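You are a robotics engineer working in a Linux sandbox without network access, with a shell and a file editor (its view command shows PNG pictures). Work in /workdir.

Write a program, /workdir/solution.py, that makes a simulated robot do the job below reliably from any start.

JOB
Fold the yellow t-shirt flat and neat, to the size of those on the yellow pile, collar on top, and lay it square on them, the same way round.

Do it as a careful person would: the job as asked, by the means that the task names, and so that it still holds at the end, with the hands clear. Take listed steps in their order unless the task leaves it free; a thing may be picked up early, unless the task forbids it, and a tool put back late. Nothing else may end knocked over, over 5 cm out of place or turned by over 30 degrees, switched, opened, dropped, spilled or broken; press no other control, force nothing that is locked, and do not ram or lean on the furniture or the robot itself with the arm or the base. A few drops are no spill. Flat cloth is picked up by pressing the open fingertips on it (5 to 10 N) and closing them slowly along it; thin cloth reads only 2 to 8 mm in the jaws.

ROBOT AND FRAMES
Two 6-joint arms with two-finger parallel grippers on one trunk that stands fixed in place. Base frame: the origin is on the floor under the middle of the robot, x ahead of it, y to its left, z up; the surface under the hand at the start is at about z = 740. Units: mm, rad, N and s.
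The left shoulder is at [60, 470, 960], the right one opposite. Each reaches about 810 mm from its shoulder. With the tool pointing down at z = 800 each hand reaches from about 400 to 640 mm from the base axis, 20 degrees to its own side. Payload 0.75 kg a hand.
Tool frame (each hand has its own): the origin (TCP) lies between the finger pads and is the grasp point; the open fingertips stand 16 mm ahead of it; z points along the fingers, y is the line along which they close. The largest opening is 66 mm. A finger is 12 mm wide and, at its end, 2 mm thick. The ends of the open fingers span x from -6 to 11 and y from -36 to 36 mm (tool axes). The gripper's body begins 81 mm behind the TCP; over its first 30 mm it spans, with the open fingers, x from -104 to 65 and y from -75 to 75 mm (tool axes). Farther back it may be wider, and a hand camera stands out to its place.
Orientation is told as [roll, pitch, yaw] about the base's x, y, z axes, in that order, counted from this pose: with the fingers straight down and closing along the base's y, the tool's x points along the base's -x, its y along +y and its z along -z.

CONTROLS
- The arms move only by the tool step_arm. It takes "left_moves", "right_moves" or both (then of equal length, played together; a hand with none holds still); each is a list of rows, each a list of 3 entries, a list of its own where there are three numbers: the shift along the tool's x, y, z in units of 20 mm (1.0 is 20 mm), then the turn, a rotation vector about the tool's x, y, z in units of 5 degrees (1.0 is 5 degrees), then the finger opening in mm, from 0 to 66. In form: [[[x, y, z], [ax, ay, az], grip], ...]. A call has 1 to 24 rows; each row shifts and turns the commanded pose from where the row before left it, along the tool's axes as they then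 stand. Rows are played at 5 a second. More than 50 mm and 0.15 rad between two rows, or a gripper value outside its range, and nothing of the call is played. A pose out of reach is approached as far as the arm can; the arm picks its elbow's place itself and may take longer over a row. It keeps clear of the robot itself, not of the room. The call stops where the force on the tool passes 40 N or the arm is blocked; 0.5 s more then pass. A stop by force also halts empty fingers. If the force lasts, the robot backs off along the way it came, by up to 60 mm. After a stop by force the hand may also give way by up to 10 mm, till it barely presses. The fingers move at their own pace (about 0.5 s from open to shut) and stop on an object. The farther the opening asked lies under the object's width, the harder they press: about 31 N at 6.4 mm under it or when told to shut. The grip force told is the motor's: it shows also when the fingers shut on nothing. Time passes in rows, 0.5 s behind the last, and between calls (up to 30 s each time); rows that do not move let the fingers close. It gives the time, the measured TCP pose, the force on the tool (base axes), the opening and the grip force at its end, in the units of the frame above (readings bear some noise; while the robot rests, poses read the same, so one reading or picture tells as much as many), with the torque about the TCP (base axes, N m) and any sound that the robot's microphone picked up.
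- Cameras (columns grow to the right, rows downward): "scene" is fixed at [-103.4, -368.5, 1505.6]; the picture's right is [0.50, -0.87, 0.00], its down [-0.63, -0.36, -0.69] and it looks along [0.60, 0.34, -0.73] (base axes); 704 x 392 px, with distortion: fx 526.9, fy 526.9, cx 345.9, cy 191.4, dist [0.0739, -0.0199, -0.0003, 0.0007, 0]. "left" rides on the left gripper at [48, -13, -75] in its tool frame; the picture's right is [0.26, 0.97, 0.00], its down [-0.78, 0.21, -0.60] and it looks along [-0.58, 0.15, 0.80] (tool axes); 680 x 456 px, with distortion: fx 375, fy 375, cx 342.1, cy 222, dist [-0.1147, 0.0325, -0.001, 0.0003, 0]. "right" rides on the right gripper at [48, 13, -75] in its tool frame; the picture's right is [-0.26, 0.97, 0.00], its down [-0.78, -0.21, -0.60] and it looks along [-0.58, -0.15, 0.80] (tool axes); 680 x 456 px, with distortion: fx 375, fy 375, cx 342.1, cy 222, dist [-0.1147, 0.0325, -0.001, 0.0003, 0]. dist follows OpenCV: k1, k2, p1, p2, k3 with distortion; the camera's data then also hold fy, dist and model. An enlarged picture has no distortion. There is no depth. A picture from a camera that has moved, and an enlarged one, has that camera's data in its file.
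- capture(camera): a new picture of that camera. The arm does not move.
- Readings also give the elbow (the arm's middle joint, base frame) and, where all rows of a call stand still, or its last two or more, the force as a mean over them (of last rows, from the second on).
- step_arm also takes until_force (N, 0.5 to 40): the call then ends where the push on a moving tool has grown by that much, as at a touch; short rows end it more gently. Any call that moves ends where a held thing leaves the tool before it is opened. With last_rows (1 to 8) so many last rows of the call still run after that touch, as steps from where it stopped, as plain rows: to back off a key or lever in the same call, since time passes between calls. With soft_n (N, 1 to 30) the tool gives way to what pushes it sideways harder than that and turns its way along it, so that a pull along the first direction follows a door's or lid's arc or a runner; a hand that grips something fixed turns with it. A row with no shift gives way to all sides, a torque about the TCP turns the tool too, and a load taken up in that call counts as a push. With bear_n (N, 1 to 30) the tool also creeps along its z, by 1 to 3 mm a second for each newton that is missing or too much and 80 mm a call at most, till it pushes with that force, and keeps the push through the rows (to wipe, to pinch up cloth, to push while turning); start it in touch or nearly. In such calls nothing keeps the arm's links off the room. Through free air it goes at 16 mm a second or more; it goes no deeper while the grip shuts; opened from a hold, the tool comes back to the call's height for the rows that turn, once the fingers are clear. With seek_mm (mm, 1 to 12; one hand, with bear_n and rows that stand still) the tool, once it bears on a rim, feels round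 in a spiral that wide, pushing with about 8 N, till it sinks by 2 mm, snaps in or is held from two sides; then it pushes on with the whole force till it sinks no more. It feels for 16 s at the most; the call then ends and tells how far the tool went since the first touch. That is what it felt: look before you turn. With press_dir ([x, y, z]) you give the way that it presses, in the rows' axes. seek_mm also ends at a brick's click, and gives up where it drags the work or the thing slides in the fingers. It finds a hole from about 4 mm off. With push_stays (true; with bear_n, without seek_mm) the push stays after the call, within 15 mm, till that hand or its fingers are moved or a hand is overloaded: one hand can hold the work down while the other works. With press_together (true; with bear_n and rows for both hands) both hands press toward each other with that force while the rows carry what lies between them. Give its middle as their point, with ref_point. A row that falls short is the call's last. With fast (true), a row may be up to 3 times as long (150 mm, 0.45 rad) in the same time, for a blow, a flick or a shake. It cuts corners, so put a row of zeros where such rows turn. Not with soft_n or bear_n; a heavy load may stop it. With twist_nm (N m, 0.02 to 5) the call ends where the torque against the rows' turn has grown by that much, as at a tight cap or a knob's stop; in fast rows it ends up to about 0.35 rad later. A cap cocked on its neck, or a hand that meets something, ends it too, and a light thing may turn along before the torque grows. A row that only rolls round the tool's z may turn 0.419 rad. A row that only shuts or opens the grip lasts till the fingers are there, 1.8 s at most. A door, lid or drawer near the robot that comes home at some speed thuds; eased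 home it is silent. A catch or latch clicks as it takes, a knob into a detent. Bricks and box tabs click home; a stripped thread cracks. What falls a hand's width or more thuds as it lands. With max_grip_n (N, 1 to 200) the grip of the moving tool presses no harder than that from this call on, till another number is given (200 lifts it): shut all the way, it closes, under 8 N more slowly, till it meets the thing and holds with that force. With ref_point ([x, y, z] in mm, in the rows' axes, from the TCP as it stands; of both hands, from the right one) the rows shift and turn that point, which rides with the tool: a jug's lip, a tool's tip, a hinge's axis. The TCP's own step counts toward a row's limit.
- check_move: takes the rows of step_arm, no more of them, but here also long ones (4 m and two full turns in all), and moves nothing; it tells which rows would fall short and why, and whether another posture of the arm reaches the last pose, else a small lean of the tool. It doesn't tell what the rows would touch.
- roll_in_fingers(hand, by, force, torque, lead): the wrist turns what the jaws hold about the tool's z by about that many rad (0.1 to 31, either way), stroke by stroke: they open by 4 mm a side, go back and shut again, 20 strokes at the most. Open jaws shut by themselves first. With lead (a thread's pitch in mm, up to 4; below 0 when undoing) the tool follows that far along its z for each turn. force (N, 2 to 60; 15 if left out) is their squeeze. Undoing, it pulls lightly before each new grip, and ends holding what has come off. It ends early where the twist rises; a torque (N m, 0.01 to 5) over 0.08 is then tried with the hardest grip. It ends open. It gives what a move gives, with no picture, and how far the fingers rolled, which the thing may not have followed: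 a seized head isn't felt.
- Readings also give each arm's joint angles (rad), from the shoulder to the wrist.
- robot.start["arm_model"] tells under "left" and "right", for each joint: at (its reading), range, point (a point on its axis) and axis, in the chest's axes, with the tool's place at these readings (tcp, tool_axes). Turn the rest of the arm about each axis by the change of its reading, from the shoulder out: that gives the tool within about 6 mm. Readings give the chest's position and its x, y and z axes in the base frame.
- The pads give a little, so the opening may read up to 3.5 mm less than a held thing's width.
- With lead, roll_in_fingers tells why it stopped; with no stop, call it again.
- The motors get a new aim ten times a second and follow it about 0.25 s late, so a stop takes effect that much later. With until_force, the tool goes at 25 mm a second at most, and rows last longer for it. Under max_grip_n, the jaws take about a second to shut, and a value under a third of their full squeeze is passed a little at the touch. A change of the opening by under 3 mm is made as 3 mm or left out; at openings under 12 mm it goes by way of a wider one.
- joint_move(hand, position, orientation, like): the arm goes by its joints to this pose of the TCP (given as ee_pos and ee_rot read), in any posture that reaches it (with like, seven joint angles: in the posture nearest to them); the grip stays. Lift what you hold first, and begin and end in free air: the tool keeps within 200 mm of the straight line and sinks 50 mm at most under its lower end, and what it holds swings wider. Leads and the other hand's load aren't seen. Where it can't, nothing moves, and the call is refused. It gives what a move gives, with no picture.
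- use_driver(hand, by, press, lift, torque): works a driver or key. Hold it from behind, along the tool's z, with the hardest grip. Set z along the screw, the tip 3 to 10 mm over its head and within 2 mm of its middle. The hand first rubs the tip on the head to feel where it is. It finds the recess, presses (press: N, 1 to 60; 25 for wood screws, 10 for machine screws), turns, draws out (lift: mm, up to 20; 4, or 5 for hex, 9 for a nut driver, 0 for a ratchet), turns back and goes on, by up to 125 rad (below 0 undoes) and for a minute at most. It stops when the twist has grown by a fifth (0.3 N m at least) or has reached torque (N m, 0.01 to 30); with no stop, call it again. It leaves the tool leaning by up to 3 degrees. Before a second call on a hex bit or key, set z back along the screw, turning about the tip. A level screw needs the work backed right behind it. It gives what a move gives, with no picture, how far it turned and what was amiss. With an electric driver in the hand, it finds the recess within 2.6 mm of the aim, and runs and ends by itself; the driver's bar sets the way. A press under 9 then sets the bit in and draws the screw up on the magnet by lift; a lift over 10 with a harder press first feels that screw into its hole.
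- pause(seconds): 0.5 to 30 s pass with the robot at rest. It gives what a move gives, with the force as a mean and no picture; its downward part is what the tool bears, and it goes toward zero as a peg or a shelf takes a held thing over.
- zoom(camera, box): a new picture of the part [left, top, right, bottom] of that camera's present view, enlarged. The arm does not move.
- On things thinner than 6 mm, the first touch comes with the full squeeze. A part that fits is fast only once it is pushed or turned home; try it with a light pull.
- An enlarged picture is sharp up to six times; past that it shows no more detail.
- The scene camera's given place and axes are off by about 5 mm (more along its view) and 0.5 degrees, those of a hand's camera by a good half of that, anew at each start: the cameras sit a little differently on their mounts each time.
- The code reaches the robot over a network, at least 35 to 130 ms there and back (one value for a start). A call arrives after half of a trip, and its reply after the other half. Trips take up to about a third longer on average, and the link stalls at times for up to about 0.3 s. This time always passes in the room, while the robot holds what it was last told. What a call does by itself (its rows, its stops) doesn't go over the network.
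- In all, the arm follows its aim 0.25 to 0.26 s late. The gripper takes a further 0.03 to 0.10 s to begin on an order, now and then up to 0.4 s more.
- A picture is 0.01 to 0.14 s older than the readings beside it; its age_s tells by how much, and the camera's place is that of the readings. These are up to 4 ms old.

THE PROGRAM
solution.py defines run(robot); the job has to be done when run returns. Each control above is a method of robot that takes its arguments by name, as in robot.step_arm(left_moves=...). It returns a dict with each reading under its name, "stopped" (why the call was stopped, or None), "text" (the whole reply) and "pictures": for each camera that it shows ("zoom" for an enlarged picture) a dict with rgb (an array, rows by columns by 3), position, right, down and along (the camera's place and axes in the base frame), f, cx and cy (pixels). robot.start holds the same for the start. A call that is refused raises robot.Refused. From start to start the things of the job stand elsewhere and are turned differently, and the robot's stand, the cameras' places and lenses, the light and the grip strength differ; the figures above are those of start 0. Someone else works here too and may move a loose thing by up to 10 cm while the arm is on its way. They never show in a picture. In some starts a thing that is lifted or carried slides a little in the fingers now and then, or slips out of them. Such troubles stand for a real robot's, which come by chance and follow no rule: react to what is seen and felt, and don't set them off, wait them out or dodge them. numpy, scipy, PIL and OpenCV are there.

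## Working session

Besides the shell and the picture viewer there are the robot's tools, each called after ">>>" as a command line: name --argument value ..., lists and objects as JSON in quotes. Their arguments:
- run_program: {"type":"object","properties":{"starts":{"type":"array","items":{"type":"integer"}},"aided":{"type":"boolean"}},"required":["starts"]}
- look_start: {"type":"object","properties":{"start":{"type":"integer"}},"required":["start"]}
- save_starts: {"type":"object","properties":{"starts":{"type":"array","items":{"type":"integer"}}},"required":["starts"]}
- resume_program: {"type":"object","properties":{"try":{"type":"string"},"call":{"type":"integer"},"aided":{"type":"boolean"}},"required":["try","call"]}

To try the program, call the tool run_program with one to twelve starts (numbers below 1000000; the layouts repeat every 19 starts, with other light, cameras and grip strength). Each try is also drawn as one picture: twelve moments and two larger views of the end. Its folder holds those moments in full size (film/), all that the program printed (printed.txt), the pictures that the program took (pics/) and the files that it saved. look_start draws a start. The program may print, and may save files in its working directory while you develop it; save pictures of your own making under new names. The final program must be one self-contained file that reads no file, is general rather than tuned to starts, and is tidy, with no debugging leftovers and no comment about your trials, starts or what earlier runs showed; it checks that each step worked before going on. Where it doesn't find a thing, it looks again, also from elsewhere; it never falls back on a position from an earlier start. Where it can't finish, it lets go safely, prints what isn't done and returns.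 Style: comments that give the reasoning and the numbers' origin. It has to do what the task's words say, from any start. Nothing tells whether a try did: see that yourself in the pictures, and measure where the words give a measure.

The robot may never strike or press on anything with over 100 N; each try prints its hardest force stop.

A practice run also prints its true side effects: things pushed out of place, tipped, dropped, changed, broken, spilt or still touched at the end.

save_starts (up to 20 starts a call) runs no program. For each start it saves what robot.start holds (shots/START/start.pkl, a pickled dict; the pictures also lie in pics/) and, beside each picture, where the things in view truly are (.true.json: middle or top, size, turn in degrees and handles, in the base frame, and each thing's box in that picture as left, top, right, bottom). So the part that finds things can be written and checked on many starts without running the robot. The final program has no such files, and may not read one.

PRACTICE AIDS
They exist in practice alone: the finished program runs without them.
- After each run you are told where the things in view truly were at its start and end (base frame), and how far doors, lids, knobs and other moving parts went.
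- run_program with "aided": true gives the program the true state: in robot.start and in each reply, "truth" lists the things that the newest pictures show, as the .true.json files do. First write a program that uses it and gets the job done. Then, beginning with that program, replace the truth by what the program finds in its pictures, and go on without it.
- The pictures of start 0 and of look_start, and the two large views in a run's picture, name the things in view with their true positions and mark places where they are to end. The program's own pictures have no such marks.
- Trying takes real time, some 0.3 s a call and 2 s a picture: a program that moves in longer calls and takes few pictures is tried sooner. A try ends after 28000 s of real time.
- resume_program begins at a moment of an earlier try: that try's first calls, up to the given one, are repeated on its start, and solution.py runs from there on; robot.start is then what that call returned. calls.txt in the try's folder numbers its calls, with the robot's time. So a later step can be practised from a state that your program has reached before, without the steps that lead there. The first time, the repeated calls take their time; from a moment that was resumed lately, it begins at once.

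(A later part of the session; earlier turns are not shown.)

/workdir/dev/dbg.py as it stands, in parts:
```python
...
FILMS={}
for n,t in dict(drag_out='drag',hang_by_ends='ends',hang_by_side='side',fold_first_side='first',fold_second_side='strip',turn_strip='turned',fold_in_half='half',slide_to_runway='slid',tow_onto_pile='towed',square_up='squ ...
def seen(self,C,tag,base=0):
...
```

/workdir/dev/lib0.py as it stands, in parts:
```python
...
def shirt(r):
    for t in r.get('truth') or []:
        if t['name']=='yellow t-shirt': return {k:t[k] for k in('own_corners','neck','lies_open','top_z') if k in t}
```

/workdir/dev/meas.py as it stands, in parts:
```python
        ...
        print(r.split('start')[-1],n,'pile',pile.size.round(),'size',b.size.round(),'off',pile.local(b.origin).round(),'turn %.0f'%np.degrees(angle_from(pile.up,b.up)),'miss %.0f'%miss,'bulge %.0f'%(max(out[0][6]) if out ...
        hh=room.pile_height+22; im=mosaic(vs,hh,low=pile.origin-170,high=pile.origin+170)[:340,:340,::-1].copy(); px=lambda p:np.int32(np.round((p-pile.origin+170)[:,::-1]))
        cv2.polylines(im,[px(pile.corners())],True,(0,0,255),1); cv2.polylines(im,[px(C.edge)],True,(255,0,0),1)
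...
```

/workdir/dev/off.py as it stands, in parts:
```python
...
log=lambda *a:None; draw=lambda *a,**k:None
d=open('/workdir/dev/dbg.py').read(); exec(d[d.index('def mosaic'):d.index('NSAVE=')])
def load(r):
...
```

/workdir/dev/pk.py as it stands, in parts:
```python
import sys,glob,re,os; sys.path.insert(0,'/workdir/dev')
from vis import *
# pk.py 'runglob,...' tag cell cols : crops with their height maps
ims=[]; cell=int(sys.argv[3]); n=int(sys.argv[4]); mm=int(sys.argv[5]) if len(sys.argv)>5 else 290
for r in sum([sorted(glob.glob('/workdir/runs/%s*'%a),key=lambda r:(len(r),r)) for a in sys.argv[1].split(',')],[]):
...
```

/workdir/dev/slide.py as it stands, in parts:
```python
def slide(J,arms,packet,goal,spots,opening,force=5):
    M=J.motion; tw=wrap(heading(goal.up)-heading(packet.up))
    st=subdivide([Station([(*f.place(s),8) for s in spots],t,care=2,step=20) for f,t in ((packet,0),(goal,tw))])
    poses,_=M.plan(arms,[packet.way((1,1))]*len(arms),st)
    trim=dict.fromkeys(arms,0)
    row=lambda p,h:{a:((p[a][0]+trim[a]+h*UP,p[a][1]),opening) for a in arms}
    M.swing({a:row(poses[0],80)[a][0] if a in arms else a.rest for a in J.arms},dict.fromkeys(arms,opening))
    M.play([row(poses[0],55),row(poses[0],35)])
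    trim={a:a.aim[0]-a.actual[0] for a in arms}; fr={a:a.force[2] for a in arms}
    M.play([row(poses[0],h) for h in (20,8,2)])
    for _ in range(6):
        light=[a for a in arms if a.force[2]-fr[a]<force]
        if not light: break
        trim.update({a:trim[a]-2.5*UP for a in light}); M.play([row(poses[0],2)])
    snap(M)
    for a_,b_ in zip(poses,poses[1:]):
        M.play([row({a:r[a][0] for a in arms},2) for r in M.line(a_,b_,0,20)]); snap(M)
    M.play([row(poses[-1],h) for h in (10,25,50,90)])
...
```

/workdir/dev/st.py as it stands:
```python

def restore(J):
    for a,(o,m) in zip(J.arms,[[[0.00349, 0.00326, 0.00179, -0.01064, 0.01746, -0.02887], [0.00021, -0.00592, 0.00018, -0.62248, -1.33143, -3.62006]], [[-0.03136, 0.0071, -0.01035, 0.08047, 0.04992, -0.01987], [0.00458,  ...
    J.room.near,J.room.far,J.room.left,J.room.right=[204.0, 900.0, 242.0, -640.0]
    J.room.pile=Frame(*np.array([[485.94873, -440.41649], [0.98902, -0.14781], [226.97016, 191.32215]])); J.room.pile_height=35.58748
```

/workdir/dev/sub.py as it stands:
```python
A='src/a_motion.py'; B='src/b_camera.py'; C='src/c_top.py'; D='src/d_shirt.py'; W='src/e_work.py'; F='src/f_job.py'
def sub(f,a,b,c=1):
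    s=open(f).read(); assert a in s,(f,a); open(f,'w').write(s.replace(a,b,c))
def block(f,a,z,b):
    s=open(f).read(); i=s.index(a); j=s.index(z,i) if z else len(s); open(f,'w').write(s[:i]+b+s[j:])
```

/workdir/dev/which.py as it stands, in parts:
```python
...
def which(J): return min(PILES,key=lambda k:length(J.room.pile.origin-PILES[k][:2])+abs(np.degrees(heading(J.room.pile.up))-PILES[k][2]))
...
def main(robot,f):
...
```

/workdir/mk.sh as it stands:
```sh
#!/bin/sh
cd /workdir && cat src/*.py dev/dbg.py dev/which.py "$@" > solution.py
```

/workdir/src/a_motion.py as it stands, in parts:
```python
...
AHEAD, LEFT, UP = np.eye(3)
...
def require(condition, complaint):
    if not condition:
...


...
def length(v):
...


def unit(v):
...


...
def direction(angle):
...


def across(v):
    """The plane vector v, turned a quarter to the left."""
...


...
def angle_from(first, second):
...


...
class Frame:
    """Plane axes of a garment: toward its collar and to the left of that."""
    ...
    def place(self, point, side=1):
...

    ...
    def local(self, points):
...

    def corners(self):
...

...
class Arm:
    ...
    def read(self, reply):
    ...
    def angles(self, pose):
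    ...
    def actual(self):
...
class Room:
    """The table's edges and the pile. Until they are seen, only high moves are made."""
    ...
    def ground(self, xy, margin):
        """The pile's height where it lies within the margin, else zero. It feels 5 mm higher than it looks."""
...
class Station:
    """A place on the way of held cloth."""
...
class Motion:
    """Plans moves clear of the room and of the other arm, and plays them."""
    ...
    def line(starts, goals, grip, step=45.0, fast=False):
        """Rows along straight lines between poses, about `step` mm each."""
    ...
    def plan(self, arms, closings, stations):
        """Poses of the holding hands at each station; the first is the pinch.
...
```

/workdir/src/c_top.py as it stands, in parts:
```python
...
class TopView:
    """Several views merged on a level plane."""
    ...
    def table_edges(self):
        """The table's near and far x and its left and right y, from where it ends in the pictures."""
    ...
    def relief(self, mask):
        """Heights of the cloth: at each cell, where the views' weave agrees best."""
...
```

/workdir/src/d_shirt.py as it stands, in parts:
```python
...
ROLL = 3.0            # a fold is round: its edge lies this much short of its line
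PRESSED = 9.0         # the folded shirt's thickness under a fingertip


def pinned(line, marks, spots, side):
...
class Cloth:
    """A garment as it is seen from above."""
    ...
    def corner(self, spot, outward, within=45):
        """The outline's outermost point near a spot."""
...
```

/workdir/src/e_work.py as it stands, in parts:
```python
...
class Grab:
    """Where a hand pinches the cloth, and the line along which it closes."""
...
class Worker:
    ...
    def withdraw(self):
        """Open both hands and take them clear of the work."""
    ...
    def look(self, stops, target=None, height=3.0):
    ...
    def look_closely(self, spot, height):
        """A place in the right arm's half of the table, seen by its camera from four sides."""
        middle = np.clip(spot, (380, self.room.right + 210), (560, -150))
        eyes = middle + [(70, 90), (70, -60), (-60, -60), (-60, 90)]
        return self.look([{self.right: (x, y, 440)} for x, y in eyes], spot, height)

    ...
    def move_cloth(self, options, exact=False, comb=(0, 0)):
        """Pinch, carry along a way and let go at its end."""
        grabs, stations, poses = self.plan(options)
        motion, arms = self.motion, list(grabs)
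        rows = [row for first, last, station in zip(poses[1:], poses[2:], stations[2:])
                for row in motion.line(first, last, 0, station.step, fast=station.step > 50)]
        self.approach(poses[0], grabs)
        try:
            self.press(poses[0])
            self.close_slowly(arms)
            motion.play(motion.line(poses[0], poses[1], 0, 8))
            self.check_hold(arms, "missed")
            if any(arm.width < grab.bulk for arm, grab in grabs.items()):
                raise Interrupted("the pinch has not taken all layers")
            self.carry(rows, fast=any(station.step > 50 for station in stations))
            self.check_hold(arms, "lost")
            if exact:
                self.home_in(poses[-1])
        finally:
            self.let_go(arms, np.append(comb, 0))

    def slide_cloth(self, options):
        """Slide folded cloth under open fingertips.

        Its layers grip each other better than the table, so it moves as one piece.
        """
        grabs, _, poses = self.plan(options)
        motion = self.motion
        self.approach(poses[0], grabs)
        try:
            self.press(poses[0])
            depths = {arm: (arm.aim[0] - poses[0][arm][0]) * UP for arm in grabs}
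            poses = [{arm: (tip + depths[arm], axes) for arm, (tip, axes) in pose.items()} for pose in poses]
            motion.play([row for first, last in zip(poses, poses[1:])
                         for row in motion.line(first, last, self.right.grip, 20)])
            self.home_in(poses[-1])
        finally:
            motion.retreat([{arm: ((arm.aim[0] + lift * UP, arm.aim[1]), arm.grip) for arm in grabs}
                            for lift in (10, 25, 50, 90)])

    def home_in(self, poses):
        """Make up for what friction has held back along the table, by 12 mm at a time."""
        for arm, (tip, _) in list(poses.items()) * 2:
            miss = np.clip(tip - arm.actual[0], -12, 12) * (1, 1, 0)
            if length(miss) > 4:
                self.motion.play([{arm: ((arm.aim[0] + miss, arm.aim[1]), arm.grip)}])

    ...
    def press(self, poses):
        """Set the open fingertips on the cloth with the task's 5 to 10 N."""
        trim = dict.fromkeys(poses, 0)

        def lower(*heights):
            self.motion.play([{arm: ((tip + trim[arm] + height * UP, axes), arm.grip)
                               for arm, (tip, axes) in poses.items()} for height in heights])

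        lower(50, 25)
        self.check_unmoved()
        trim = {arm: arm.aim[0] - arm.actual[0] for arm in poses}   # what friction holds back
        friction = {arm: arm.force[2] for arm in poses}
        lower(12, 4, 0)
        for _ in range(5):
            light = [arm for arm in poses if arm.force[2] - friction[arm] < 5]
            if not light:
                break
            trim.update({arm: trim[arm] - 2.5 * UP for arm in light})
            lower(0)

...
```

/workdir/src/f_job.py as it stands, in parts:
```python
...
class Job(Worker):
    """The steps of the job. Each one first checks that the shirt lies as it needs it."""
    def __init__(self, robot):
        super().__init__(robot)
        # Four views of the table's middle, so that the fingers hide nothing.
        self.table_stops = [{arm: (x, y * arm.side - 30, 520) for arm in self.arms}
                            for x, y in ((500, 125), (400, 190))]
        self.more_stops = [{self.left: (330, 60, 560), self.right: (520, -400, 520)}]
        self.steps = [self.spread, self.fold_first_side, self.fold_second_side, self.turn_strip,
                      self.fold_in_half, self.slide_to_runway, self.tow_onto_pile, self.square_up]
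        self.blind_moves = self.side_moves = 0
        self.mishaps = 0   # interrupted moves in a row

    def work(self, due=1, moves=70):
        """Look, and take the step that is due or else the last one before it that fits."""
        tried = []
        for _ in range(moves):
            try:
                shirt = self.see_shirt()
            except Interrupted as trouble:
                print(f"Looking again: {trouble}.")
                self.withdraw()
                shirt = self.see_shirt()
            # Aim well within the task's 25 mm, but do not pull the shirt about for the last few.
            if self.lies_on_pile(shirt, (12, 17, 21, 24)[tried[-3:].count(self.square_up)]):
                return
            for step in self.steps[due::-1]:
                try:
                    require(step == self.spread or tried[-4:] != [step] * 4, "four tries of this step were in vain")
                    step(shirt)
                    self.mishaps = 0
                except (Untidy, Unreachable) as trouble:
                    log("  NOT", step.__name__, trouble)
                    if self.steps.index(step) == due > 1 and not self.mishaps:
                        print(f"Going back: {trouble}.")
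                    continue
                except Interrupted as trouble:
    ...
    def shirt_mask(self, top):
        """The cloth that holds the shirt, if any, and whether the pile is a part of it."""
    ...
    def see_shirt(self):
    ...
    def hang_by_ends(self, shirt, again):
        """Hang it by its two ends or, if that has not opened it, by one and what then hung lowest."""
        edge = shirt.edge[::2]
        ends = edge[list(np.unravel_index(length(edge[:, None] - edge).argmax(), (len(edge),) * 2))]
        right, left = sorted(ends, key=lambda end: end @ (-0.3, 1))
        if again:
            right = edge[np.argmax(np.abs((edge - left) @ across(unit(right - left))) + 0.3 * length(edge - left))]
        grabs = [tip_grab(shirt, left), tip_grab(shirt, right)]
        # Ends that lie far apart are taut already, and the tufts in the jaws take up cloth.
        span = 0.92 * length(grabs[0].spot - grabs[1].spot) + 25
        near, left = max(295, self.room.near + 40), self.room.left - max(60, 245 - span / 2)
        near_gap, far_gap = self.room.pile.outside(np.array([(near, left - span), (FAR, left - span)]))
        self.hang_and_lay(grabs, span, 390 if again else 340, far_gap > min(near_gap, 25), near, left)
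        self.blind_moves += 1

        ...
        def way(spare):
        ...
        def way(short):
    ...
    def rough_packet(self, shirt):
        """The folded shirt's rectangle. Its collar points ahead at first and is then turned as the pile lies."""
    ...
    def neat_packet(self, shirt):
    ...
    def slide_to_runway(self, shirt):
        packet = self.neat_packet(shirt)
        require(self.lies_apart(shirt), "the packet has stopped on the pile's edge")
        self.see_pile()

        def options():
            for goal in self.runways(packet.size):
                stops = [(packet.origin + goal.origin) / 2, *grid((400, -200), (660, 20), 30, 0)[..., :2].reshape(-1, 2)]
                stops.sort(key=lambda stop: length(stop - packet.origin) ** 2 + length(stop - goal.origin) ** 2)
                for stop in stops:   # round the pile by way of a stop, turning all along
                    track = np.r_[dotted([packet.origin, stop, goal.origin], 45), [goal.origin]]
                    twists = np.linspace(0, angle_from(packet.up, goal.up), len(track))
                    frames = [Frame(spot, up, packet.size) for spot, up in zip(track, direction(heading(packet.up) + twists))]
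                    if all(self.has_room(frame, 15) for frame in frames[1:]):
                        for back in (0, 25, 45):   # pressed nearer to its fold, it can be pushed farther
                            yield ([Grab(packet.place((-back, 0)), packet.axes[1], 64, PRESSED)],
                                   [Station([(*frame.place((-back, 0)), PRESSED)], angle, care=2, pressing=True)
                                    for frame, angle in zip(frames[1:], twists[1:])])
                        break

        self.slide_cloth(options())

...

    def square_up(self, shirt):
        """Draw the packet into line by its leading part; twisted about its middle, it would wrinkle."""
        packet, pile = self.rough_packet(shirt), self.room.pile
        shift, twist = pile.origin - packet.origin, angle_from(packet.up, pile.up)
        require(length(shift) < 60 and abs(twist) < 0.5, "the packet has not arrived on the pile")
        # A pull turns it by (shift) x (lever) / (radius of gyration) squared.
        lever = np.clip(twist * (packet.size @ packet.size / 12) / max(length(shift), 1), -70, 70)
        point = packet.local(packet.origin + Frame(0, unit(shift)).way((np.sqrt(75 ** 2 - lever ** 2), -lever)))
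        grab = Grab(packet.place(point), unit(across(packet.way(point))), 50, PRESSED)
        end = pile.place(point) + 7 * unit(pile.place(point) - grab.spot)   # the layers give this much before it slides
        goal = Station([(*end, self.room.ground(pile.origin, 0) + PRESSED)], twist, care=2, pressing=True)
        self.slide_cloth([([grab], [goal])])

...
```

```bash
cd /workdir && python3 - <<'E'
import glob,re,numpy as np,collections
for r in sorted(glob.glob('/workdir/runs/04[4-9]*/log.txt')):
    t=open(r).read(); segs=t.split('LOOK ')[1:]; room=re.search(r'Room \[(.*?),',t)
    for s,nx in zip(segs,segs[1:]):
        tag=nx.split()[1]; L=[l for l in s.split('\n') if l.startswith('  #')]
        P=[re.findall(r'\| (\w) at \[(.*?)\] err \[(.*?)\] F \[(.*?)\] w (\S+)',l) for l in L]
        for a,b in zip(P,P[1:]):
            for x,y in zip(a,b):
                if float(x[4])>25 and float(y[4])<16 and float(x[1].split()[0])<262: print(r[14:-8],room[1],tag,x[0],x[1],'|',x[3],'|',y[3],re.findall(r"\('%s', array\(\[.*?\]\), (\S+?)\)"%x[0],s)[-1:], 'STOP' if 'passed its' in s else '')
E
python3 dev/off.py 8 200 050_start1003 050_start1007; for s in 1003 1007; do awk '{printf "%s:%s%s ",$1,$2,substr($4,1,1)}' runs/050_start$s/calls.txt > /tmp/c$s.txt; done
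```

```text
047_start1 206.0 side l 213  84 739 |  0  3 10 |  4 -4  9 ['85.0'] 
047_start1 206.0 side l 252 163 738 |  2  1 10 | -2  1  7 ['59.0'] 
047_start1 206.0 side r  261 -170  737 | -2 -2  9 | -1 -2  3 ['131.0'] 
047_start11 174.0 sideX l 245 106 740 | -1  0 10 | -1  1  3 ['62.0'] STOP
047_start11 174.0 sideX r  250 -226  739 | -1 -3 14 | -2 -2 -1 ['121.0'] STOP
047_start11 174.0 side l 245 104 740 | -2  1 11 |  1  2 11 ['61.0'] 
047_start11 174.0 side r  253 -221  740 |  2  0 10 |  2 -2 13 ['122.0'] 
047_start11 174.0 side l 250 109 740 |  0  1 10 | -1  3  8 ['62.0'] 
047_start11 174.0 side r  246 -221  739 |  0 -2 11 | -1 -3  8 ['128.0'] 
047_start18 208.0 side l 239 159 745 |  0  2 18 |  1 -4 13 ['60.0'] 
047_start18 208.0 side r  197 -160  747 |  1  0 17 | -1  0  6 ['126.0'] 
047_start3 170.0 side l 245 123 741 |  0  0 11 |  1  4 14 ['54.0'] 
047_start3 170.0 side r  247 -214  744 |  0 -3 19 |  0 -4 19 ['123.0'] 
047_start5 210.0 side l 244 164 741 |  2 -1  8 | 1 1 9 ['67.0'] 
047_start5 210.0 side r  248 -170  739 | -2 -1 12 | 0 2 8 ['121.0'] 
047_start8 178.0 side l 243 110 739 | -2  1  9 | -2  3  6 ['59.0'] 
047_start8 178.0 side r  254 -224  740 | -2 -3 14 | -1  3  9 ['127.0'] 
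047_start9 170.0 side l 246 172 742 | -2  3 15 |  2  0 12 ['59.0'] 
047_start9 170.0 side r  248 -161  742 |  0 -1  8 |  0 -2  8 ['125.0'] 
048_start108 214.0 side l 245 158 743 | -2  2 12 |  3  0 13 ['64.0'] 
048_start108 214.0 side r  253 -173  743 |  1 -2 11 | -1 -1  9 ['127.0'] 
048_start131 204.0 side l 249 163 740 | -2  3 12 | -2  1 12 ['59.0'] 
048_start131 204.0 side r  250 -172  739 |  0 -3 12 |  1 -1 11 ['129.0'] 
048_start131 204.0 side l 256 162 740 | -1  3 14 | -3  2  8 ['41.0'] 
048_start131 204.0 side r  256 -173  739 |  0 -1  9 | -3 -3  9 ['133.0'] 
048_start170 206.0 side l 243 168 744 | -1  3 18 |  0 -1 14 ['55.0'] 
048_start170 206.0 side r  250 -168  744 |  0 -1 15 | -2 -1 11 ['133.0'] 
048_start170 206.0 side l 247 178 743 | -1  0 14 |  1  0 15 ['66.0'] 
048_start170 206.0 side r  247 -165  743 |  0 -1 14 |  1 -4 14 ['123.0'] 
048_start170 206.0 side l 250 173 743 |  0  2 14 |  1  1 13 ['64.0'] 
048_start170 206.0 side r  248 -163  742 | -2 -2 15 |  1 -1 11 ['117.0'] 
048_start170 206.0 side l 252 176 742 |  1 -1 16 |  0  4 14 ['58.0'] 
048_start170 206.0 side r  246 -165  743 |  0 -1 15 |  2 -1 16 ['116.0'] 
048_start20 206.0 sideX l 243 167 738 |  0  1 12 | 0 0 3 ['65.0'] STOP
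048_start20 206.0 sideX r  253 -164  740 | 0 0 7 | 0 2 5 ['127.0'] STOP
048_start20 206.0 side l 241 175 741 | -2  3 15 | -2  1 15 ['58.0'] 
048_start20 206.0 side r  238 -169  740 |  0 -2  9 |  0 -1  8 ['129.0'] 
048_start20 206.0 side l 254 176 740 | -1  4 10 | -3  2  7 ['61.0'] 
048_start20 206.0 side r  248 -161  739 | -1  0 10 |  2 -2 12 ['128.0'] 
048_start20 206.0 side l 241 170 741 | -2  1 10 | -1  2  7 ['53.0'] 
048_start20 206.0 side r  242 -166  740 | -2 -4 14 |  0 -2 14 ['121.0'] 
048_start20 206.0 side l 256 181 741 | 2 0 8 | 1 0 8 ['60.0'] 
048_start20 206.0 side r  252 -164  739 | -1 -1 13 | -1 -3 10 ['122.0'] 
048_start221 176.0 side l 246 167 739 | -2  5 13 | -2  0 10 ['52.0'] 
048_start221 176.0 side r  253 -169  737 |  0 -1  9 |  0 -1  2 ['127.0'] 
048_start41 168.0 side l 251 119 743 |  0  2 15 |  1  1 14 ['62.0'] 
048_start41 168.0 side r  246 -213  744 |  0 -2 14 |  0 -3 15 ['123.0'] 
049_start495 206.0 side l 247 166 739 |  1  1 10 | 0 2 7 ['76.0'] 
049_start495 206.0 side r  253 -152  739 | -2 -4 12 | -1  2  6 ['121.0'] 
049_start495 206.0 side l 247 164 737 |  0  1 15 | -3 12 20 ['71.0'] 
049_start495 206.0 side r  252 -151  738 |  0 -1  9 | -2 -2  7 ['124.0'] 
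049_start495 206.0 side l 237 175 740 |  0  0 11 | -2  2  8 ['62.0'] 
049_start495 206.0 side r  249 -145  741 |  0 -2 13 | -2 -1 12 ['127.0'] 
```

View /workdir/pics/a.jpg

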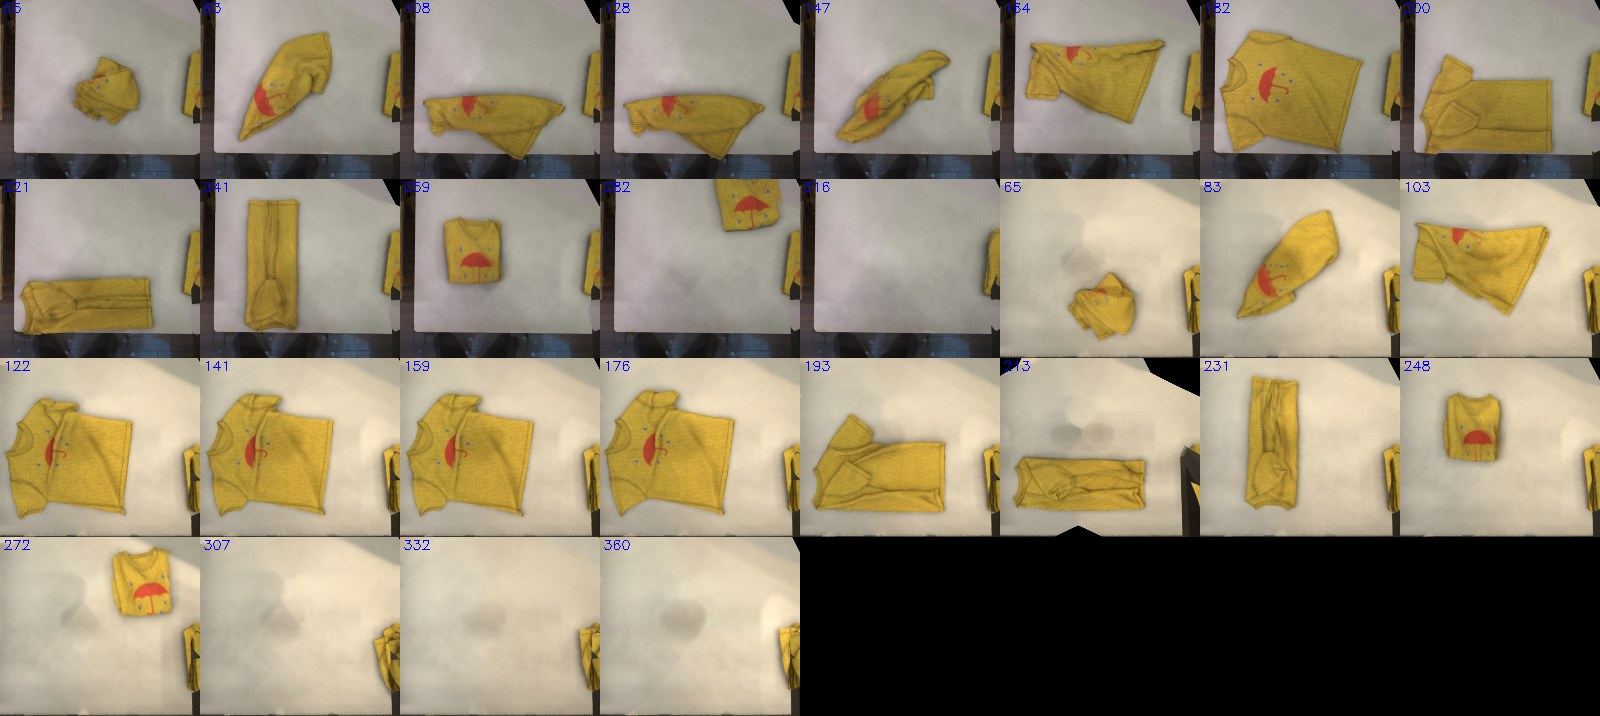

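```bash
cd /workdir && cat > /tmp/p.py <<'E'
import sys; __name__='x'; exec(open('/workdir/dev/off.py').read())
np.set_printoptions(precision=2,suppress=True,linewidth=200)
V,looks=load('/workdir/runs/050_start1003'); first=[i for i,(n,v) in enumerate(V) if v is None][0]
J=Job.__new__(Job); J.motion=M=Motion.__new__(Motion); J.room=M.room=room=Room(); vs=dict(looks)[83]; J.arms=M.arms=J.left,J.right=[vs[0].arm,vs[1].arm]
room.near,room.far,room.left,room.right=TopView([v for n,v in V[:4]+V[first-10:first-8]]).table_edges(); room.pile=Frame(np.array([484,-454.]),direction(-0.16),np.array([225,189.])); room.pile_height=36; print(room)
top=TopView(vs); m=J.shirt_mask(top)[0]; C=Cloth(m,top.red,top.relief(m)); J.blind_moves=1
def mc(options,**k):
    g,st,poses=J.plan(options)
    rows=[row for a,b,s in zip(poses[1:],poses[2:],st[2:]) for row in M.line(a,b,0,s.step,fast=s.step>50)]
    for i,r in enumerate(rows):
        if i>14: print(i+1,r[J.right][0][0].round(),r[J.right][0][1][:,2],J.right.angles(r[J.right][0]),length(r[J.right][0][0]-r[J.left][0][0]).round())
    print([x.spot for x in g.values()])
J.move_cloth=mc; J.hang_by_ends(C,False)
E
python3 /tmp/p.py; sed -n 83,104p runs/050_start1003/calls.txt | tr '\n' ';'
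```

```text
Room(near=np.float64(252.0), far=np.float64(956.0), left=np.float64(188.0), right=np.float64(-690.8), pile=Frame(origin=array([ 484., -454.]), up=array([ 0.99, -0.16]), size=array([225., 189.])), pile_height=36)
16 [ 425. -294. 1080.] [ 0.  0. -1.] [ 0.45  0.37  1.04 -0.    1.74  1.66] 422.0
17 [ 360. -294. 1080.] [-0.08 -0.03 -1.  ] [0.52 0.23 1.22 0.01 1.78 1.73] 422.0
18 [ 295. -294. 1080.] [-0.16 -0.06 -0.98] [0.61 0.1  1.38 0.04 1.83 1.83] 422.0
19 [ 325. -294. 1022.] [-0.24 -0.09 -0.97] [0.55 0.24 1.41 0.05 1.74 1.77] 422.0
20 [ 355. -294.  965.] [-0.32 -0.12 -0.94] [0.51 0.42 1.39 0.05 1.68 1.71] 422.0
21 [ 385. -294.  908.] [-0.35 -0.04 -0.94] [0.43 0.56 1.39 0.11 1.54 1.62] 422.0
22 [ 415. -294.  850.] [-0.38  0.04 -0.92] [0.37 0.72 1.33 0.17 1.44 1.52] 422.0
23 [ 446. -294.  832.] [-0.3   0.07 -0.95] [0.34 0.78 1.28 0.17 1.35 1.49] 422.0
24 [ 478. -294.  815.] [-0.22  0.1  -0.97] [0.32 0.83 1.23 0.17 1.27 1.46] 422.0
25 [ 509. -294.  797.] [-0.14  0.13 -0.98] [0.3  0.89 1.18 0.18 1.18 1.43] 422.0
26 [ 540. -294.  780.] [-0.06  0.16 -0.98] [0.28 0.96 1.12 0.2  1.09 1.4 ] 422.0
27 [ 556. -294.  772.] [-0.06  0.16 -0.98] [0.27 1.02 1.02 0.19 1.13 1.4 ] 422.0
28 [ 573. -294.  765.] [-0.06  0.16 -0.98] [0.26 1.09 0.91 0.19 1.17 1.4 ] 422.0
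29 [ 589. -294.  757.] [-0.06  0.16 -0.98] [0.25 1.17 0.78 0.19 1.22 1.4 ] 422.0
30 [ 605. -294.  750.] [-0.06  0.16 -0.98] [0.25 1.25 0.63 0.18 1.28 1.4 ] 422.0
[array([304.99,  99.33]), array([ 640.31, -172.3 ])]
83 104.7 s step_arm;84 104.8 s capture;85 104.8 s capture;86 106.3 s step_arm;87 106.3 s capture;88 106.4 s capture;89 107.6 s step_arm;90 108.8 s step_arm;91 110.0 s step_arm;92 111.1 s step_arm;93 111.3 s capture;94 117.6 s step_arm;95 118.5 s step_arm;96 118.6 s capture;97 119.9 s step_arm;98 120.7 s step_arm;99 121.8 s step_arm;100 123.8 s step_arm;101 127.2 s step_arm;102 127.2 s capture;103 127.2 s capture;104 128.6 s step_arm;
```

```bash
cd /workdir && python3 - <<'E'
exec(open('dev/sub.py').read())
block(F,'    def square_up(self, shirt):',None,'''    def faults(self, shirt, packet):
        """How far the packet on the pile is from perfect, in mm, each with the move that mends it."""
        pile = self.room.pile
        return {self.square_up: np.abs(pile.local(packet.corners()) - pile.local(pile.corners())).max(),
                self.pat_down: shirt.lump,
                self.stroke_back: packet.size[1] - pile.size[1] - 2}

    def tidy_up(self, shirt):
        packet, pile = self.rough_packet(shirt), self.room.pile
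        require(length(pile.origin - packet.origin) < 60 and abs(angle_from(packet.up, pile.up)) < 0.5,
                "the packet has not arrived on the pile")
        faults = self.faults(shirt, packet)
        max(faults, key=faults.get)(shirt, packet)

    def stroke(self, spot, line, shift, twist=0.0, back=(0, 0)):
        """Press the packet on the pile with both fingertips along a line, and move them."""
        goal = Station([(*(spot + shift), self.room.ground(spot, 60) + PRESSED)], twist, care=2, pressing=True)
        self.slide_cloth([([Grab(spot, line, 50, PRESSED)], [goal])], back)

    def square_up(self, _, packet):
        """Draw the packet into line by its leading part; twisted about its middle, it would wrinkle."""
        pile = self.room.pile
        shift, twist = pile.origin - packet.origin, angle_from(packet.up, pile.up)
        # A pull turns it by (shift) x (lever) / (radius of gyration) squared.
        lever = np.clip(twist * (packet.size @ packet.size / 12) / max(length(shift), 1), -70, 70)
        spot = Frame(packet.origin, unit(shift)).place((np.sqrt(75 ** 2 - lever ** 2), -lever))
        pull = pile.place(packet.local(spot)) - spot
        self.stroke(spot, across(spot - packet.origin), pull + GIVE * unit(pull), twist, -GIVE * unit(pull))

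    def pat_down(self, shirt, packet):
        """A lump is a loose arch of cloth: press it and stroke it toward the side."""
        inner = packet.size / 2 - (45, 25)   # both fingertips stay on the packet
        point = np.clip(packet.local(shirt.peak), -inner, inner)
        self.stroke(packet.place(point), packet.up, packet.way((0, GIVE * np.sign(point[1]))))

    def stroke_back(self, _, packet):
        """Towed by its right edge, the packet widens: the upper half runs ahead of the lower."""
        self.stroke(packet.place((40, 45)), packet.up, packet.way((0, 2 * GIVE)))

    def lies_on_pile(self, shirt, tolerance):
        if length(shirt.centre - self.room.pile.origin) > 50:
            return False
        try:
            packet = self.neat_packet(shirt)
        except Untidy:
            return False
        log("  STACK off", self.room.pile.local(packet.origin), np.degrees(angle_from(self.room.pile.up, packet.up)).round(1), "corners", self.faults(shirt, packet)[self.square_up].round(1))
        return max(self.faults(shirt, packet).values()) < tolerance
''')
sub(F,'self.tow_onto_pile, self.square_up]','self.tow_onto_pile, self.tidy_up]')
sub(F,'(12, 17, 21, 24)[tried[-3:].count(self.square_up)]','(10, 11, 12, 14, 17, 22)[tried[-5:].count(self.tidy_up)]')
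sub(F,'tried[-4:] != [step] * 4, "four tries','tried[-6:] != [step] * 6, "six tries')
sub(F,'moves=70','moves=100')
sub(F,'0.92 * length(grabs[0].spot - grabs[1].spot) + 25','0.86 * length(grabs[0].spot - grabs[1].spot) + 42')
sub(F,'self.slide_cloth(options())','self.slide_cloth(options(), back=self.room.pile.way((0, GIVE)))')
sub(D,'PRESSED = 9.0 ','GIVE = 8.0            # its layers roll on each other this far before it slides as a whole\nPRESSED = 9.0 ')
sub(D,"""GIVE = 8.0            # its layers roll on each other this far before it slides as a whole
PRESSED = 9.0         # the folded shirt's thickness under a fingertip
""","""PRESSED = 9.0         # the folded shirt's thickness under a fingertip
GIVE = 8.0            # its layers roll on each other this far before it slides as a whole
""")
sub(W,'def slide_cloth(self, options):','def slide_cloth(self, options, back=(0, 0)):')
sub(W,'''so it moves as one piece.
''','''so it moves as one piece.
        A short stroke back at the end rolls the upper ones over the lower ones again.
''')
sub(W,'''            self.home_in(poses[-1])
        finally:
            motion.retreat''','''            self.home_in(poses[-1])
            if np.any(back):
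                self.home_in({arm: (arm.actual[0] + (*back, 0), None) for arm in grabs}, tries=3)
        finally:
            motion.retreat''')
sub(W,'def home_in(self, poses):','def home_in(self, poses, tries=2):')
sub(W,'list(poses.items()) * 2:','list(poses.items()) * tries:')
sub(W,'''        return self.look([{self.right: (x, y, 440)} for x, y in eyes], spot, height)''','''        # Aimed a little past it, so that no finger hides a corner.
        return self.look([{self.right: (x, y, 440)} for x, y in eyes], np.add(spot, (20, 45)), height)''')
sub(W,'''            light = [arm for arm in poses if arm.force[2] - friction[arm] < 5]
            if not light:
                break
            trim.update({arm: trim[arm] - 2.5 * UP for arm in light})
''','''            # The arms give 1 to 4 N a millimetre, the more the nearer they work.
            forces = {arm: arm.force[2] - friction[arm] for arm in poses}
            steps = {arm: -2.2 if force < 5 else 1 for arm, force in forces.items() if not 5 <= force <= 11}
            if not steps:
                break
            trim.update({arm: trim[arm] + step * UP for arm, step in steps.items()})
''')
sub(W,'for _ in range(5):\n            # The arms','for _ in range(6):\n            # The arms')
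sub('dev/dbg.py',"square_up='squared'","square_up='squared',pat_down='pat',stroke_back='back'")
E
cat > dev/h1.py <<'E'
def go(J):
    log('VAR',which(J)); J.work(moves=22); J.withdraw()
def run(robot): main(robot,go)
E
cat > dev/x1.py <<'E'
def go(J):
    s=J.see_shirt(); J.stroke_back(s,J.rough_packet(s)); s=J.see_shirt(); J.lies_on_pile(s,1); J.square_up(s,J.rough_packet(s)); J.work(due=7,moves=3)
E
./mk.sh dev/st.py dev/h1.py dev/x1.py
```

```text
(no output)
```

>>> resume_program --try "049_start416" --call 244 --aided true

```text
start 416: the program ran to its end; ended at 454 s after 131 calls; force stops 0; side effects: none; picture: runs/052_start416/film.png
truly, at the start (base frame, mm): yellow t-shirt middle [407.0, -105.0, 762.0], its own corners (two of the hem, then the upper outer ends) [[354.0, -121.0, 743.0], [412.0, -100.0, 742.0], [430.0, -172.0, 741.0], [382.0, 15.0, 742.0]], the middle of its top edge [458.0, -78.0, 742.0], 22% lying open; folded yellow t-shirt middle [495.0, -438.0, 771.0], turned -99.0 degrees; folded yellow t-shirt middle [492.0, -451.0, 750.0], turned -102.0 degrees
truly, at the end (base frame, mm): yellow t-shirt middle [479.0, -427.0, 795.0], its own corners (two of the hem, then the upper outer ends) [[580.0, -416.0, 789.0], [560.0, -481.0, 785.0], [527.0, -398.0, 800.0], [460.0, -437.0, 789.0]], the middle of its top edge [589.0, -444.0, 787.0], 26% lying open; folded yellow t-shirt middle [501.0, -448.0, 771.0], turned -99.0 degrees; folded yellow t-shirt middle [493.0, -453.0, 750.0], turned -102.0 degrees
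GiveUp('the shirt does not lie neatly folded on the pile')
```

```bash
cd /workdir; grep -v "^TRUTH\|w 66" runs/052*/log.txt | cut -c1-200 | sed 's/| l at.*| r/| r/; s/t [0-9.]* real [0-9]*//' | tail -60; python3 dev/pk.py 052 '\w+' 260 4
```

```text
  plan cost 0.00 cpu 0.0 [('r', 'off', 0.0, 'z0', array([-0., -0.]), 'z1', array([-0., -0.]))] to [[425, -354, 50]]
MOVE [('r', array([ 424. , -362.2]), -6.0)]
  #67 rows 13  | r at [ 428 -363  875] err [4 0 5] F [ 0 -1  1] w 50.0
  #68 rows 2  | r at [ 429 -363  821] err [ 5 -1  7] F [1 0 3] w 50.0
  #70 rows 3  | r at [ 426 -362  790] err [7 0 7] F [1 1 6] w 50.0
  #71 rows 1  | r at [ 426 -362  789] err [7 0 9] F [-1  0  8] w 50.0
  #72 rows 1  | r at [ 428 -360  789] err [ 3 -6  8] F [-8 -5  9] w 49.7
  #73 rows 1  | r at [ 428 -358  788] err [  6 -10   8] F [-2 -5 11] w 50.0
  #74 rows 1  | r at [ 426 -349  788] err [ 7 -4  8] F [ 1 -1  6] w 50.0
  #75 rows 4  | r at [ 416 -348  864] err [-3 -3 -7] F [ 1  0 -5] w 50.0
  DID tidy_up
LOOK 4 pat area 0.30 print 1.05 H [14.1 20.7 24.7 27.6 32.5] call 90 middle [ 482.5 -429. ]
  pile truth ([502.0, -447.0, 771.0], -9.0)
  RECT the packet [ 481.3 -427.9] -5.0 [220.9 205.1] bulges [6.  2.5 1.7] fill 0.9 lump 9.5 print [-146.8    1.7]
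  STACK off [-6.4 11.7] 3.7 corners 25.6
  plan cost 0.00 cpu 0.0 [('r', 'off', -0.0, 'z0', array([-0.,  0.]), 'z1', array([ 0., -0.]))] to [[541, -500, 50]]
MOVE [('r', array([ 538.6, -476.3]), 50.0)]
  #91 rows 6  | r at [ 539 -480  871] err [ 1 -3  2] F [-7  0  0] w 50.0
  #92 rows 2  | r at [ 543 -477  820] err [4 0 5] F [ 1 -1  2] w 50.0
  #94 rows 3  | r at [ 539 -476  791] err [4 0 7] F [0 0 3] w 50.0
  #95 rows 1  | r at [ 539 -476  790] err [4 0 8] F [-1  0  5] w 50.0
  #96 rows 1  | r at [ 539 -476  789] err [5 0 9] F [-1  0  7] w 50.0
  #97 rows 2  | r at [ 544 -494  786] err [4 6 6] F [-7  2  5] w 50.0
  #98 rows 1  | r at [ 544 -494  785] err [ 7 12  5] F [8 2 7] w 50.0
  #99 rows 1  | r at [ 542 -498  785] err [ 8 15  5] F [10  3  6] w 50.0
  #100 rows 1  | r at [ 542 -497  785] err [9 7 5] F [10  2  6] w 50.0
  #101 rows 1  | r at [ 541 -496  785] err [9 0 5] F [10 -1  6] w 50.0
  #102 rows 1  | r at [ 541 -496  785] err [ 9 -6  5] F [ 8 -2  6] w 50.0
  #103 rows 4  | r at [ 531 -490  858] err [ -2  -1 -12] F [ 0  0 -4] w 50.0
  DID tidy_up
LOOK 5 squared area 0.29 print 1.04 H [12.1 20.  24.8 27.8 35.8] call 118 middle [ 483.  -431.7]
  pile truth ([501.0, -447.0, 771.0], -9.0)
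  RECT the packet [ 483.  -430.7] -7.0 [222.4 198.4] bulges [5.4 2.5 3.4] fill 0.91 lump 13.0 print [-143.8   -4.8]
  STACK off [-4.4  9.2] 1.2 corners 15.1
  plan cost 0.00 cpu 0.0 [('r', 'off', 0.0, 'z0', array([-0.,  0.]), 'z1', array([-0.,  0.]))] to [[522, -515, 50]]
MOVE [('r', array([ 519.6, -496.1]), 29.0)]
  #119 rows 15  | r at [ 518 -497  871] err [-1 -1  2] F [-6  0  0] w 50.0
  #120 rows 2  | r at [ 524 -497  821] err [ 4 -1  7] F [ 1 -1  3] w 50.0
  #122 rows 3  | r at [ 521 -497  791] err [ 5 -1  8] F [0 0 4] w 50.0
  #123 rows 1  | r at [ 521 -496  789] err [ 5 -1  9] F [0 0 6] w 50.0
  #124 rows 1  | r at [ 521 -496  788] err [ 5 -1 10] F [-1 -1  9] w 49.7
  #125 rows 1  | r at [ 528 -502  787] err [ 5 13  9] F [-8  4  8] w 50.0
  #126 rows 1  | r at [ 528 -506  787] err [11 21  8] F [ 6  5 10] w 50.4
  #127 rows 1  | r at [ 522 -518  787] err [10 17  8] F [ 6  4 10] w 50.8
  #128 rows 1  | r at [ 521 -518  787] err [11  9  9] F [10  2  8] w 48.3
  #129 rows 1  | r at [ 520 -517  787] err [10  2  9] F [7 0 9] w 49.3
  #130 rows 1  | r at [ 520 -516  787] err [ 9 -4  9] F [10 -2  8] w 49.0
  #131 rows 4  | r at [ 510 -512  858] err [  0   0 -11] F [ 2  0 -4] w 48.6
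  DID tidy_up
Traceback (most recent call last):
  File "solution.py", line 1777, in main
    f(J)
    ~^^^
  File "solution.py", line 1788, in go
    s=J.see_shirt(); J.stroke_back(s,J.rough_packet(s)); s=J.see_shirt(); J.lies_on_pile(s,1); J.square_up(s,J.rough_packet(s)); J.work(due=7,moves=3)
                                                                                                                                 ~~~~~~^^^^^^^^^^^^^^^
  File "solution.py", line 1201, in work
    raise GiveUp("the shirt does not lie neatly folded on the pile")
<run_path>.GiveUp: the shirt does not lie neatly folded on the pile
```

View /workdir/pics/a.jpg

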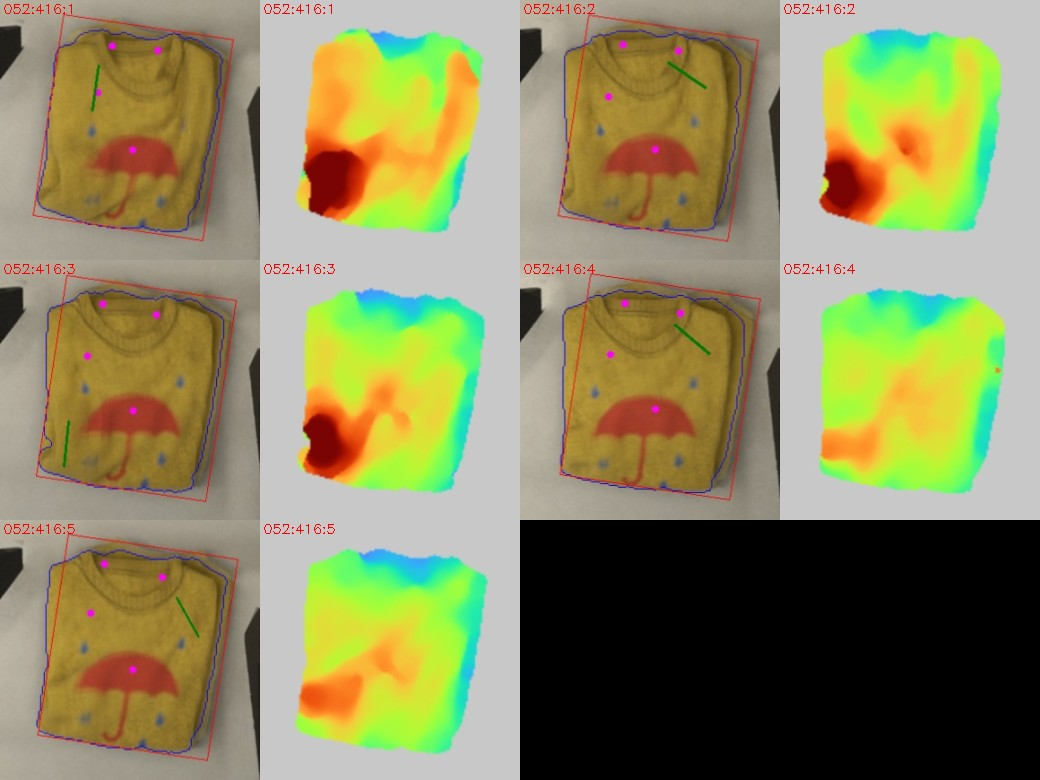

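```bash
cd /workdir && python3 - <<'E'
s=open('dev/meas.py').read()
s=s.replace("        hh=room.pile_height+22;","        pickle.dump((C.mask,top.red,H,b,pile,room.pile_height) if 0 else (C.mask,top.red,H,vars(b),vars(pile),room.pile_height),open('/tmp/pk_%s_%d.pkl'%(r.split('start')[-1],n),'wb'))\n        hh=room.pile_height+22;")
open('dev/meas.py','w').write(s)
E
python3 dev/meas.py all 050_start > /tmp/m.txt; cat > /tmp/l.py <<'E'
import sys; __name__='x'; exec(open('/workdir/dev/off.py').read())
for f in sorted(glob.glob('/tmp/pk_*')):
    m,red,H,b,pile,h=pickle.load(open(f,'rb')); b=Frame(**b); pile=Frame(**pile); C=Cloth(m,red,H); L=b.local(C.points); up=C.heights>np.median(C.heights)-6; o=[]
    for side in (1,-1):
        o.append(np.median([(side*L[r,1]).max()-(side*L[r&up,1]).max(initial=0) for r in (abs(L[:,0]-x)<5 for x in range(-10,71,10))]))
    print(f[8:-4],np.round(o),'w',b.size[1].round(),'print',b.local(C.red.mean(0))[1].round(),'off',pile.local(b.origin).round(),'turn %.0f'%np.degrees(angle_from(pile.up,b.up)),'peak',b.local(C.peak).round(),round(C.lump))
E
python3 /tmp/l.py
```

```text
1000_560 [0. 0.] w 211.0 print -3.0 off [-10.   6.] turn 2 peak [-66.  71.] 13
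1000_585 [0. 0.] w 213.0 print -5.0 off [-2.  2.] turn 2 peak [-69.  73.] 15
1000_610 [8. 0.] w 212.0 print -4.0 off [0. 1.] turn 0 peak [-65.  75.] 15
1000_635 [7. 0.] w 214.0 print -5.0 off [-0.  0.] turn 0 peak [-65.  75.] 16
1000_659 [5. 0.] w 214.0 print -5.0 off [1. 1.] turn -0 peak [-65.  74.] 15
1000_882 [0. 0.] w 205.0 print -14.0 off [-5. -5.] turn -0 peak [-84. -76.] 7
1000_905 [0. 0.] w 205.0 print -8.0 off [-1. -1.] turn 0 peak [-84. -70.] 9
1001_266 [2. 0.] w 209.0 print -21.0 off [-9. -3.] turn 9 peak [-84.  62.] 23
1001_290 [14.  0.] w 202.0 print -14.0 off [-6. -3.] turn 5 peak [-78.  73.] 18
1001_315 [24.  0.] w 202.0 print -13.0 off [-2.  1.] turn 2 peak [-76.  71.] 15
1002_368 [28.  0.] w 238.0 print -30.0 off [-8.  7.] turn 2 peak [-80.  60.] 11
1002_555 [14.  5.] w 220.0 print -13.0 off [-8.  4.] turn 6 peak [-84.  65.] 18
1002_580 [29.  3.] w 214.0 print -11.0 off [-5.  2.] turn 3 peak [-77.  70.] 18
1002_605 [34.  0.] w 214.0 print -13.0 off [1. 0.] turn 1 peak [-76.  65.] 16
1002_630 [30. 14.] w 221.0 print -17.0 off [ 0. -1.] turn 3 peak [-72.  65.] 17
1002_652 [30. 11.] w 220.0 print -15.0 off [ 1. -1.] turn 2 peak [-78.  66.] 8
1002_838 [0. 2.] w 210.0 print -16.0 off [-4.  0.] turn 1 peak [-83.  68.] 13
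1002_862 [0. 0.] w 209.0 print -14.0 off [1. 0.] turn 1 peak [-82.  66.] 14
1003_316 [0. 6.] w 200.0 print -12.0 off [-4. -3.] turn 0 peak [-43.  73.] 13
1004_260 [0. 0.] w 194.0 print -22.0 off [-9.  1.] turn 0 peak [-73.  66.] 19
1004_284 [0. 0.] w 194.0 print -21.0 off [-2.  1.] turn 1 peak [-67.  68.] 19
1005_263 [0. 0.] w 202.0 print -13.0 off [-9. -6.] turn 6 peak [-70.  65.] 12
1005_285 [0. 0.] w 203.0 print -12.0 off [-6. -3.] turn 3 peak [-80.  70.] 10
1006_283 [20.  2.] w 195.0 print -6.0 off [-3. -8.] turn 9 peak [-77.  59.] 17
1006_307 [10.  0.] w 194.0 print 1.0 off [-3. -2.] turn 4 peak [ 13. -56.] 12
1007_307 [0. 4.] w 206.0 print -33.0 off [-16.   9.] turn 6 peak [-71.  57.] 14
1007_332 [0. 1.] w 208.0 print -31.0 off [-4.  1.] turn 3 peak [-63.  61.] 15
1007_360 [15.  2.] w 207.0 print -30.0 off [-3.  1.] turn 2 peak [-65.  63.] 16
1008_266 [0. 5.] w 188.0 print -4.0 off [-6. -2.] turn -0 peak [-80.  66.] 13
1009_250 [0. 0.] w 198.0 print -4.0 off [ 4. -7.] turn -6 peak [-34.  75.] 9
1009_274 [0. 0.] w 202.0 print -4.0 off [-3.  5.] turn -0 peak [ 8. 21.] 8
1010_243 [0. 5.] w 189.0 print -6.0 off [-7. -9.] turn 7 peak [-79.  72.] 12
1010_266 [0. 4.] w 190.0 print -6.0 off [-3. -4.] turn 4 peak [ 0. 50.] 6
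1011_268 [ 0. 12.] w 212.0 print -14.0 off [-17.  13.] turn 9 peak [  1. -58.] 9
1011_291 [0. 1.] w 204.0 print -17.0 off [1. 8.] turn 4 peak [ -9. -70.] 9
1011_314 [0. 0.] w 210.0 print -16.0 off [-1.  2.] turn 2 peak [-34.  80.] 10
```

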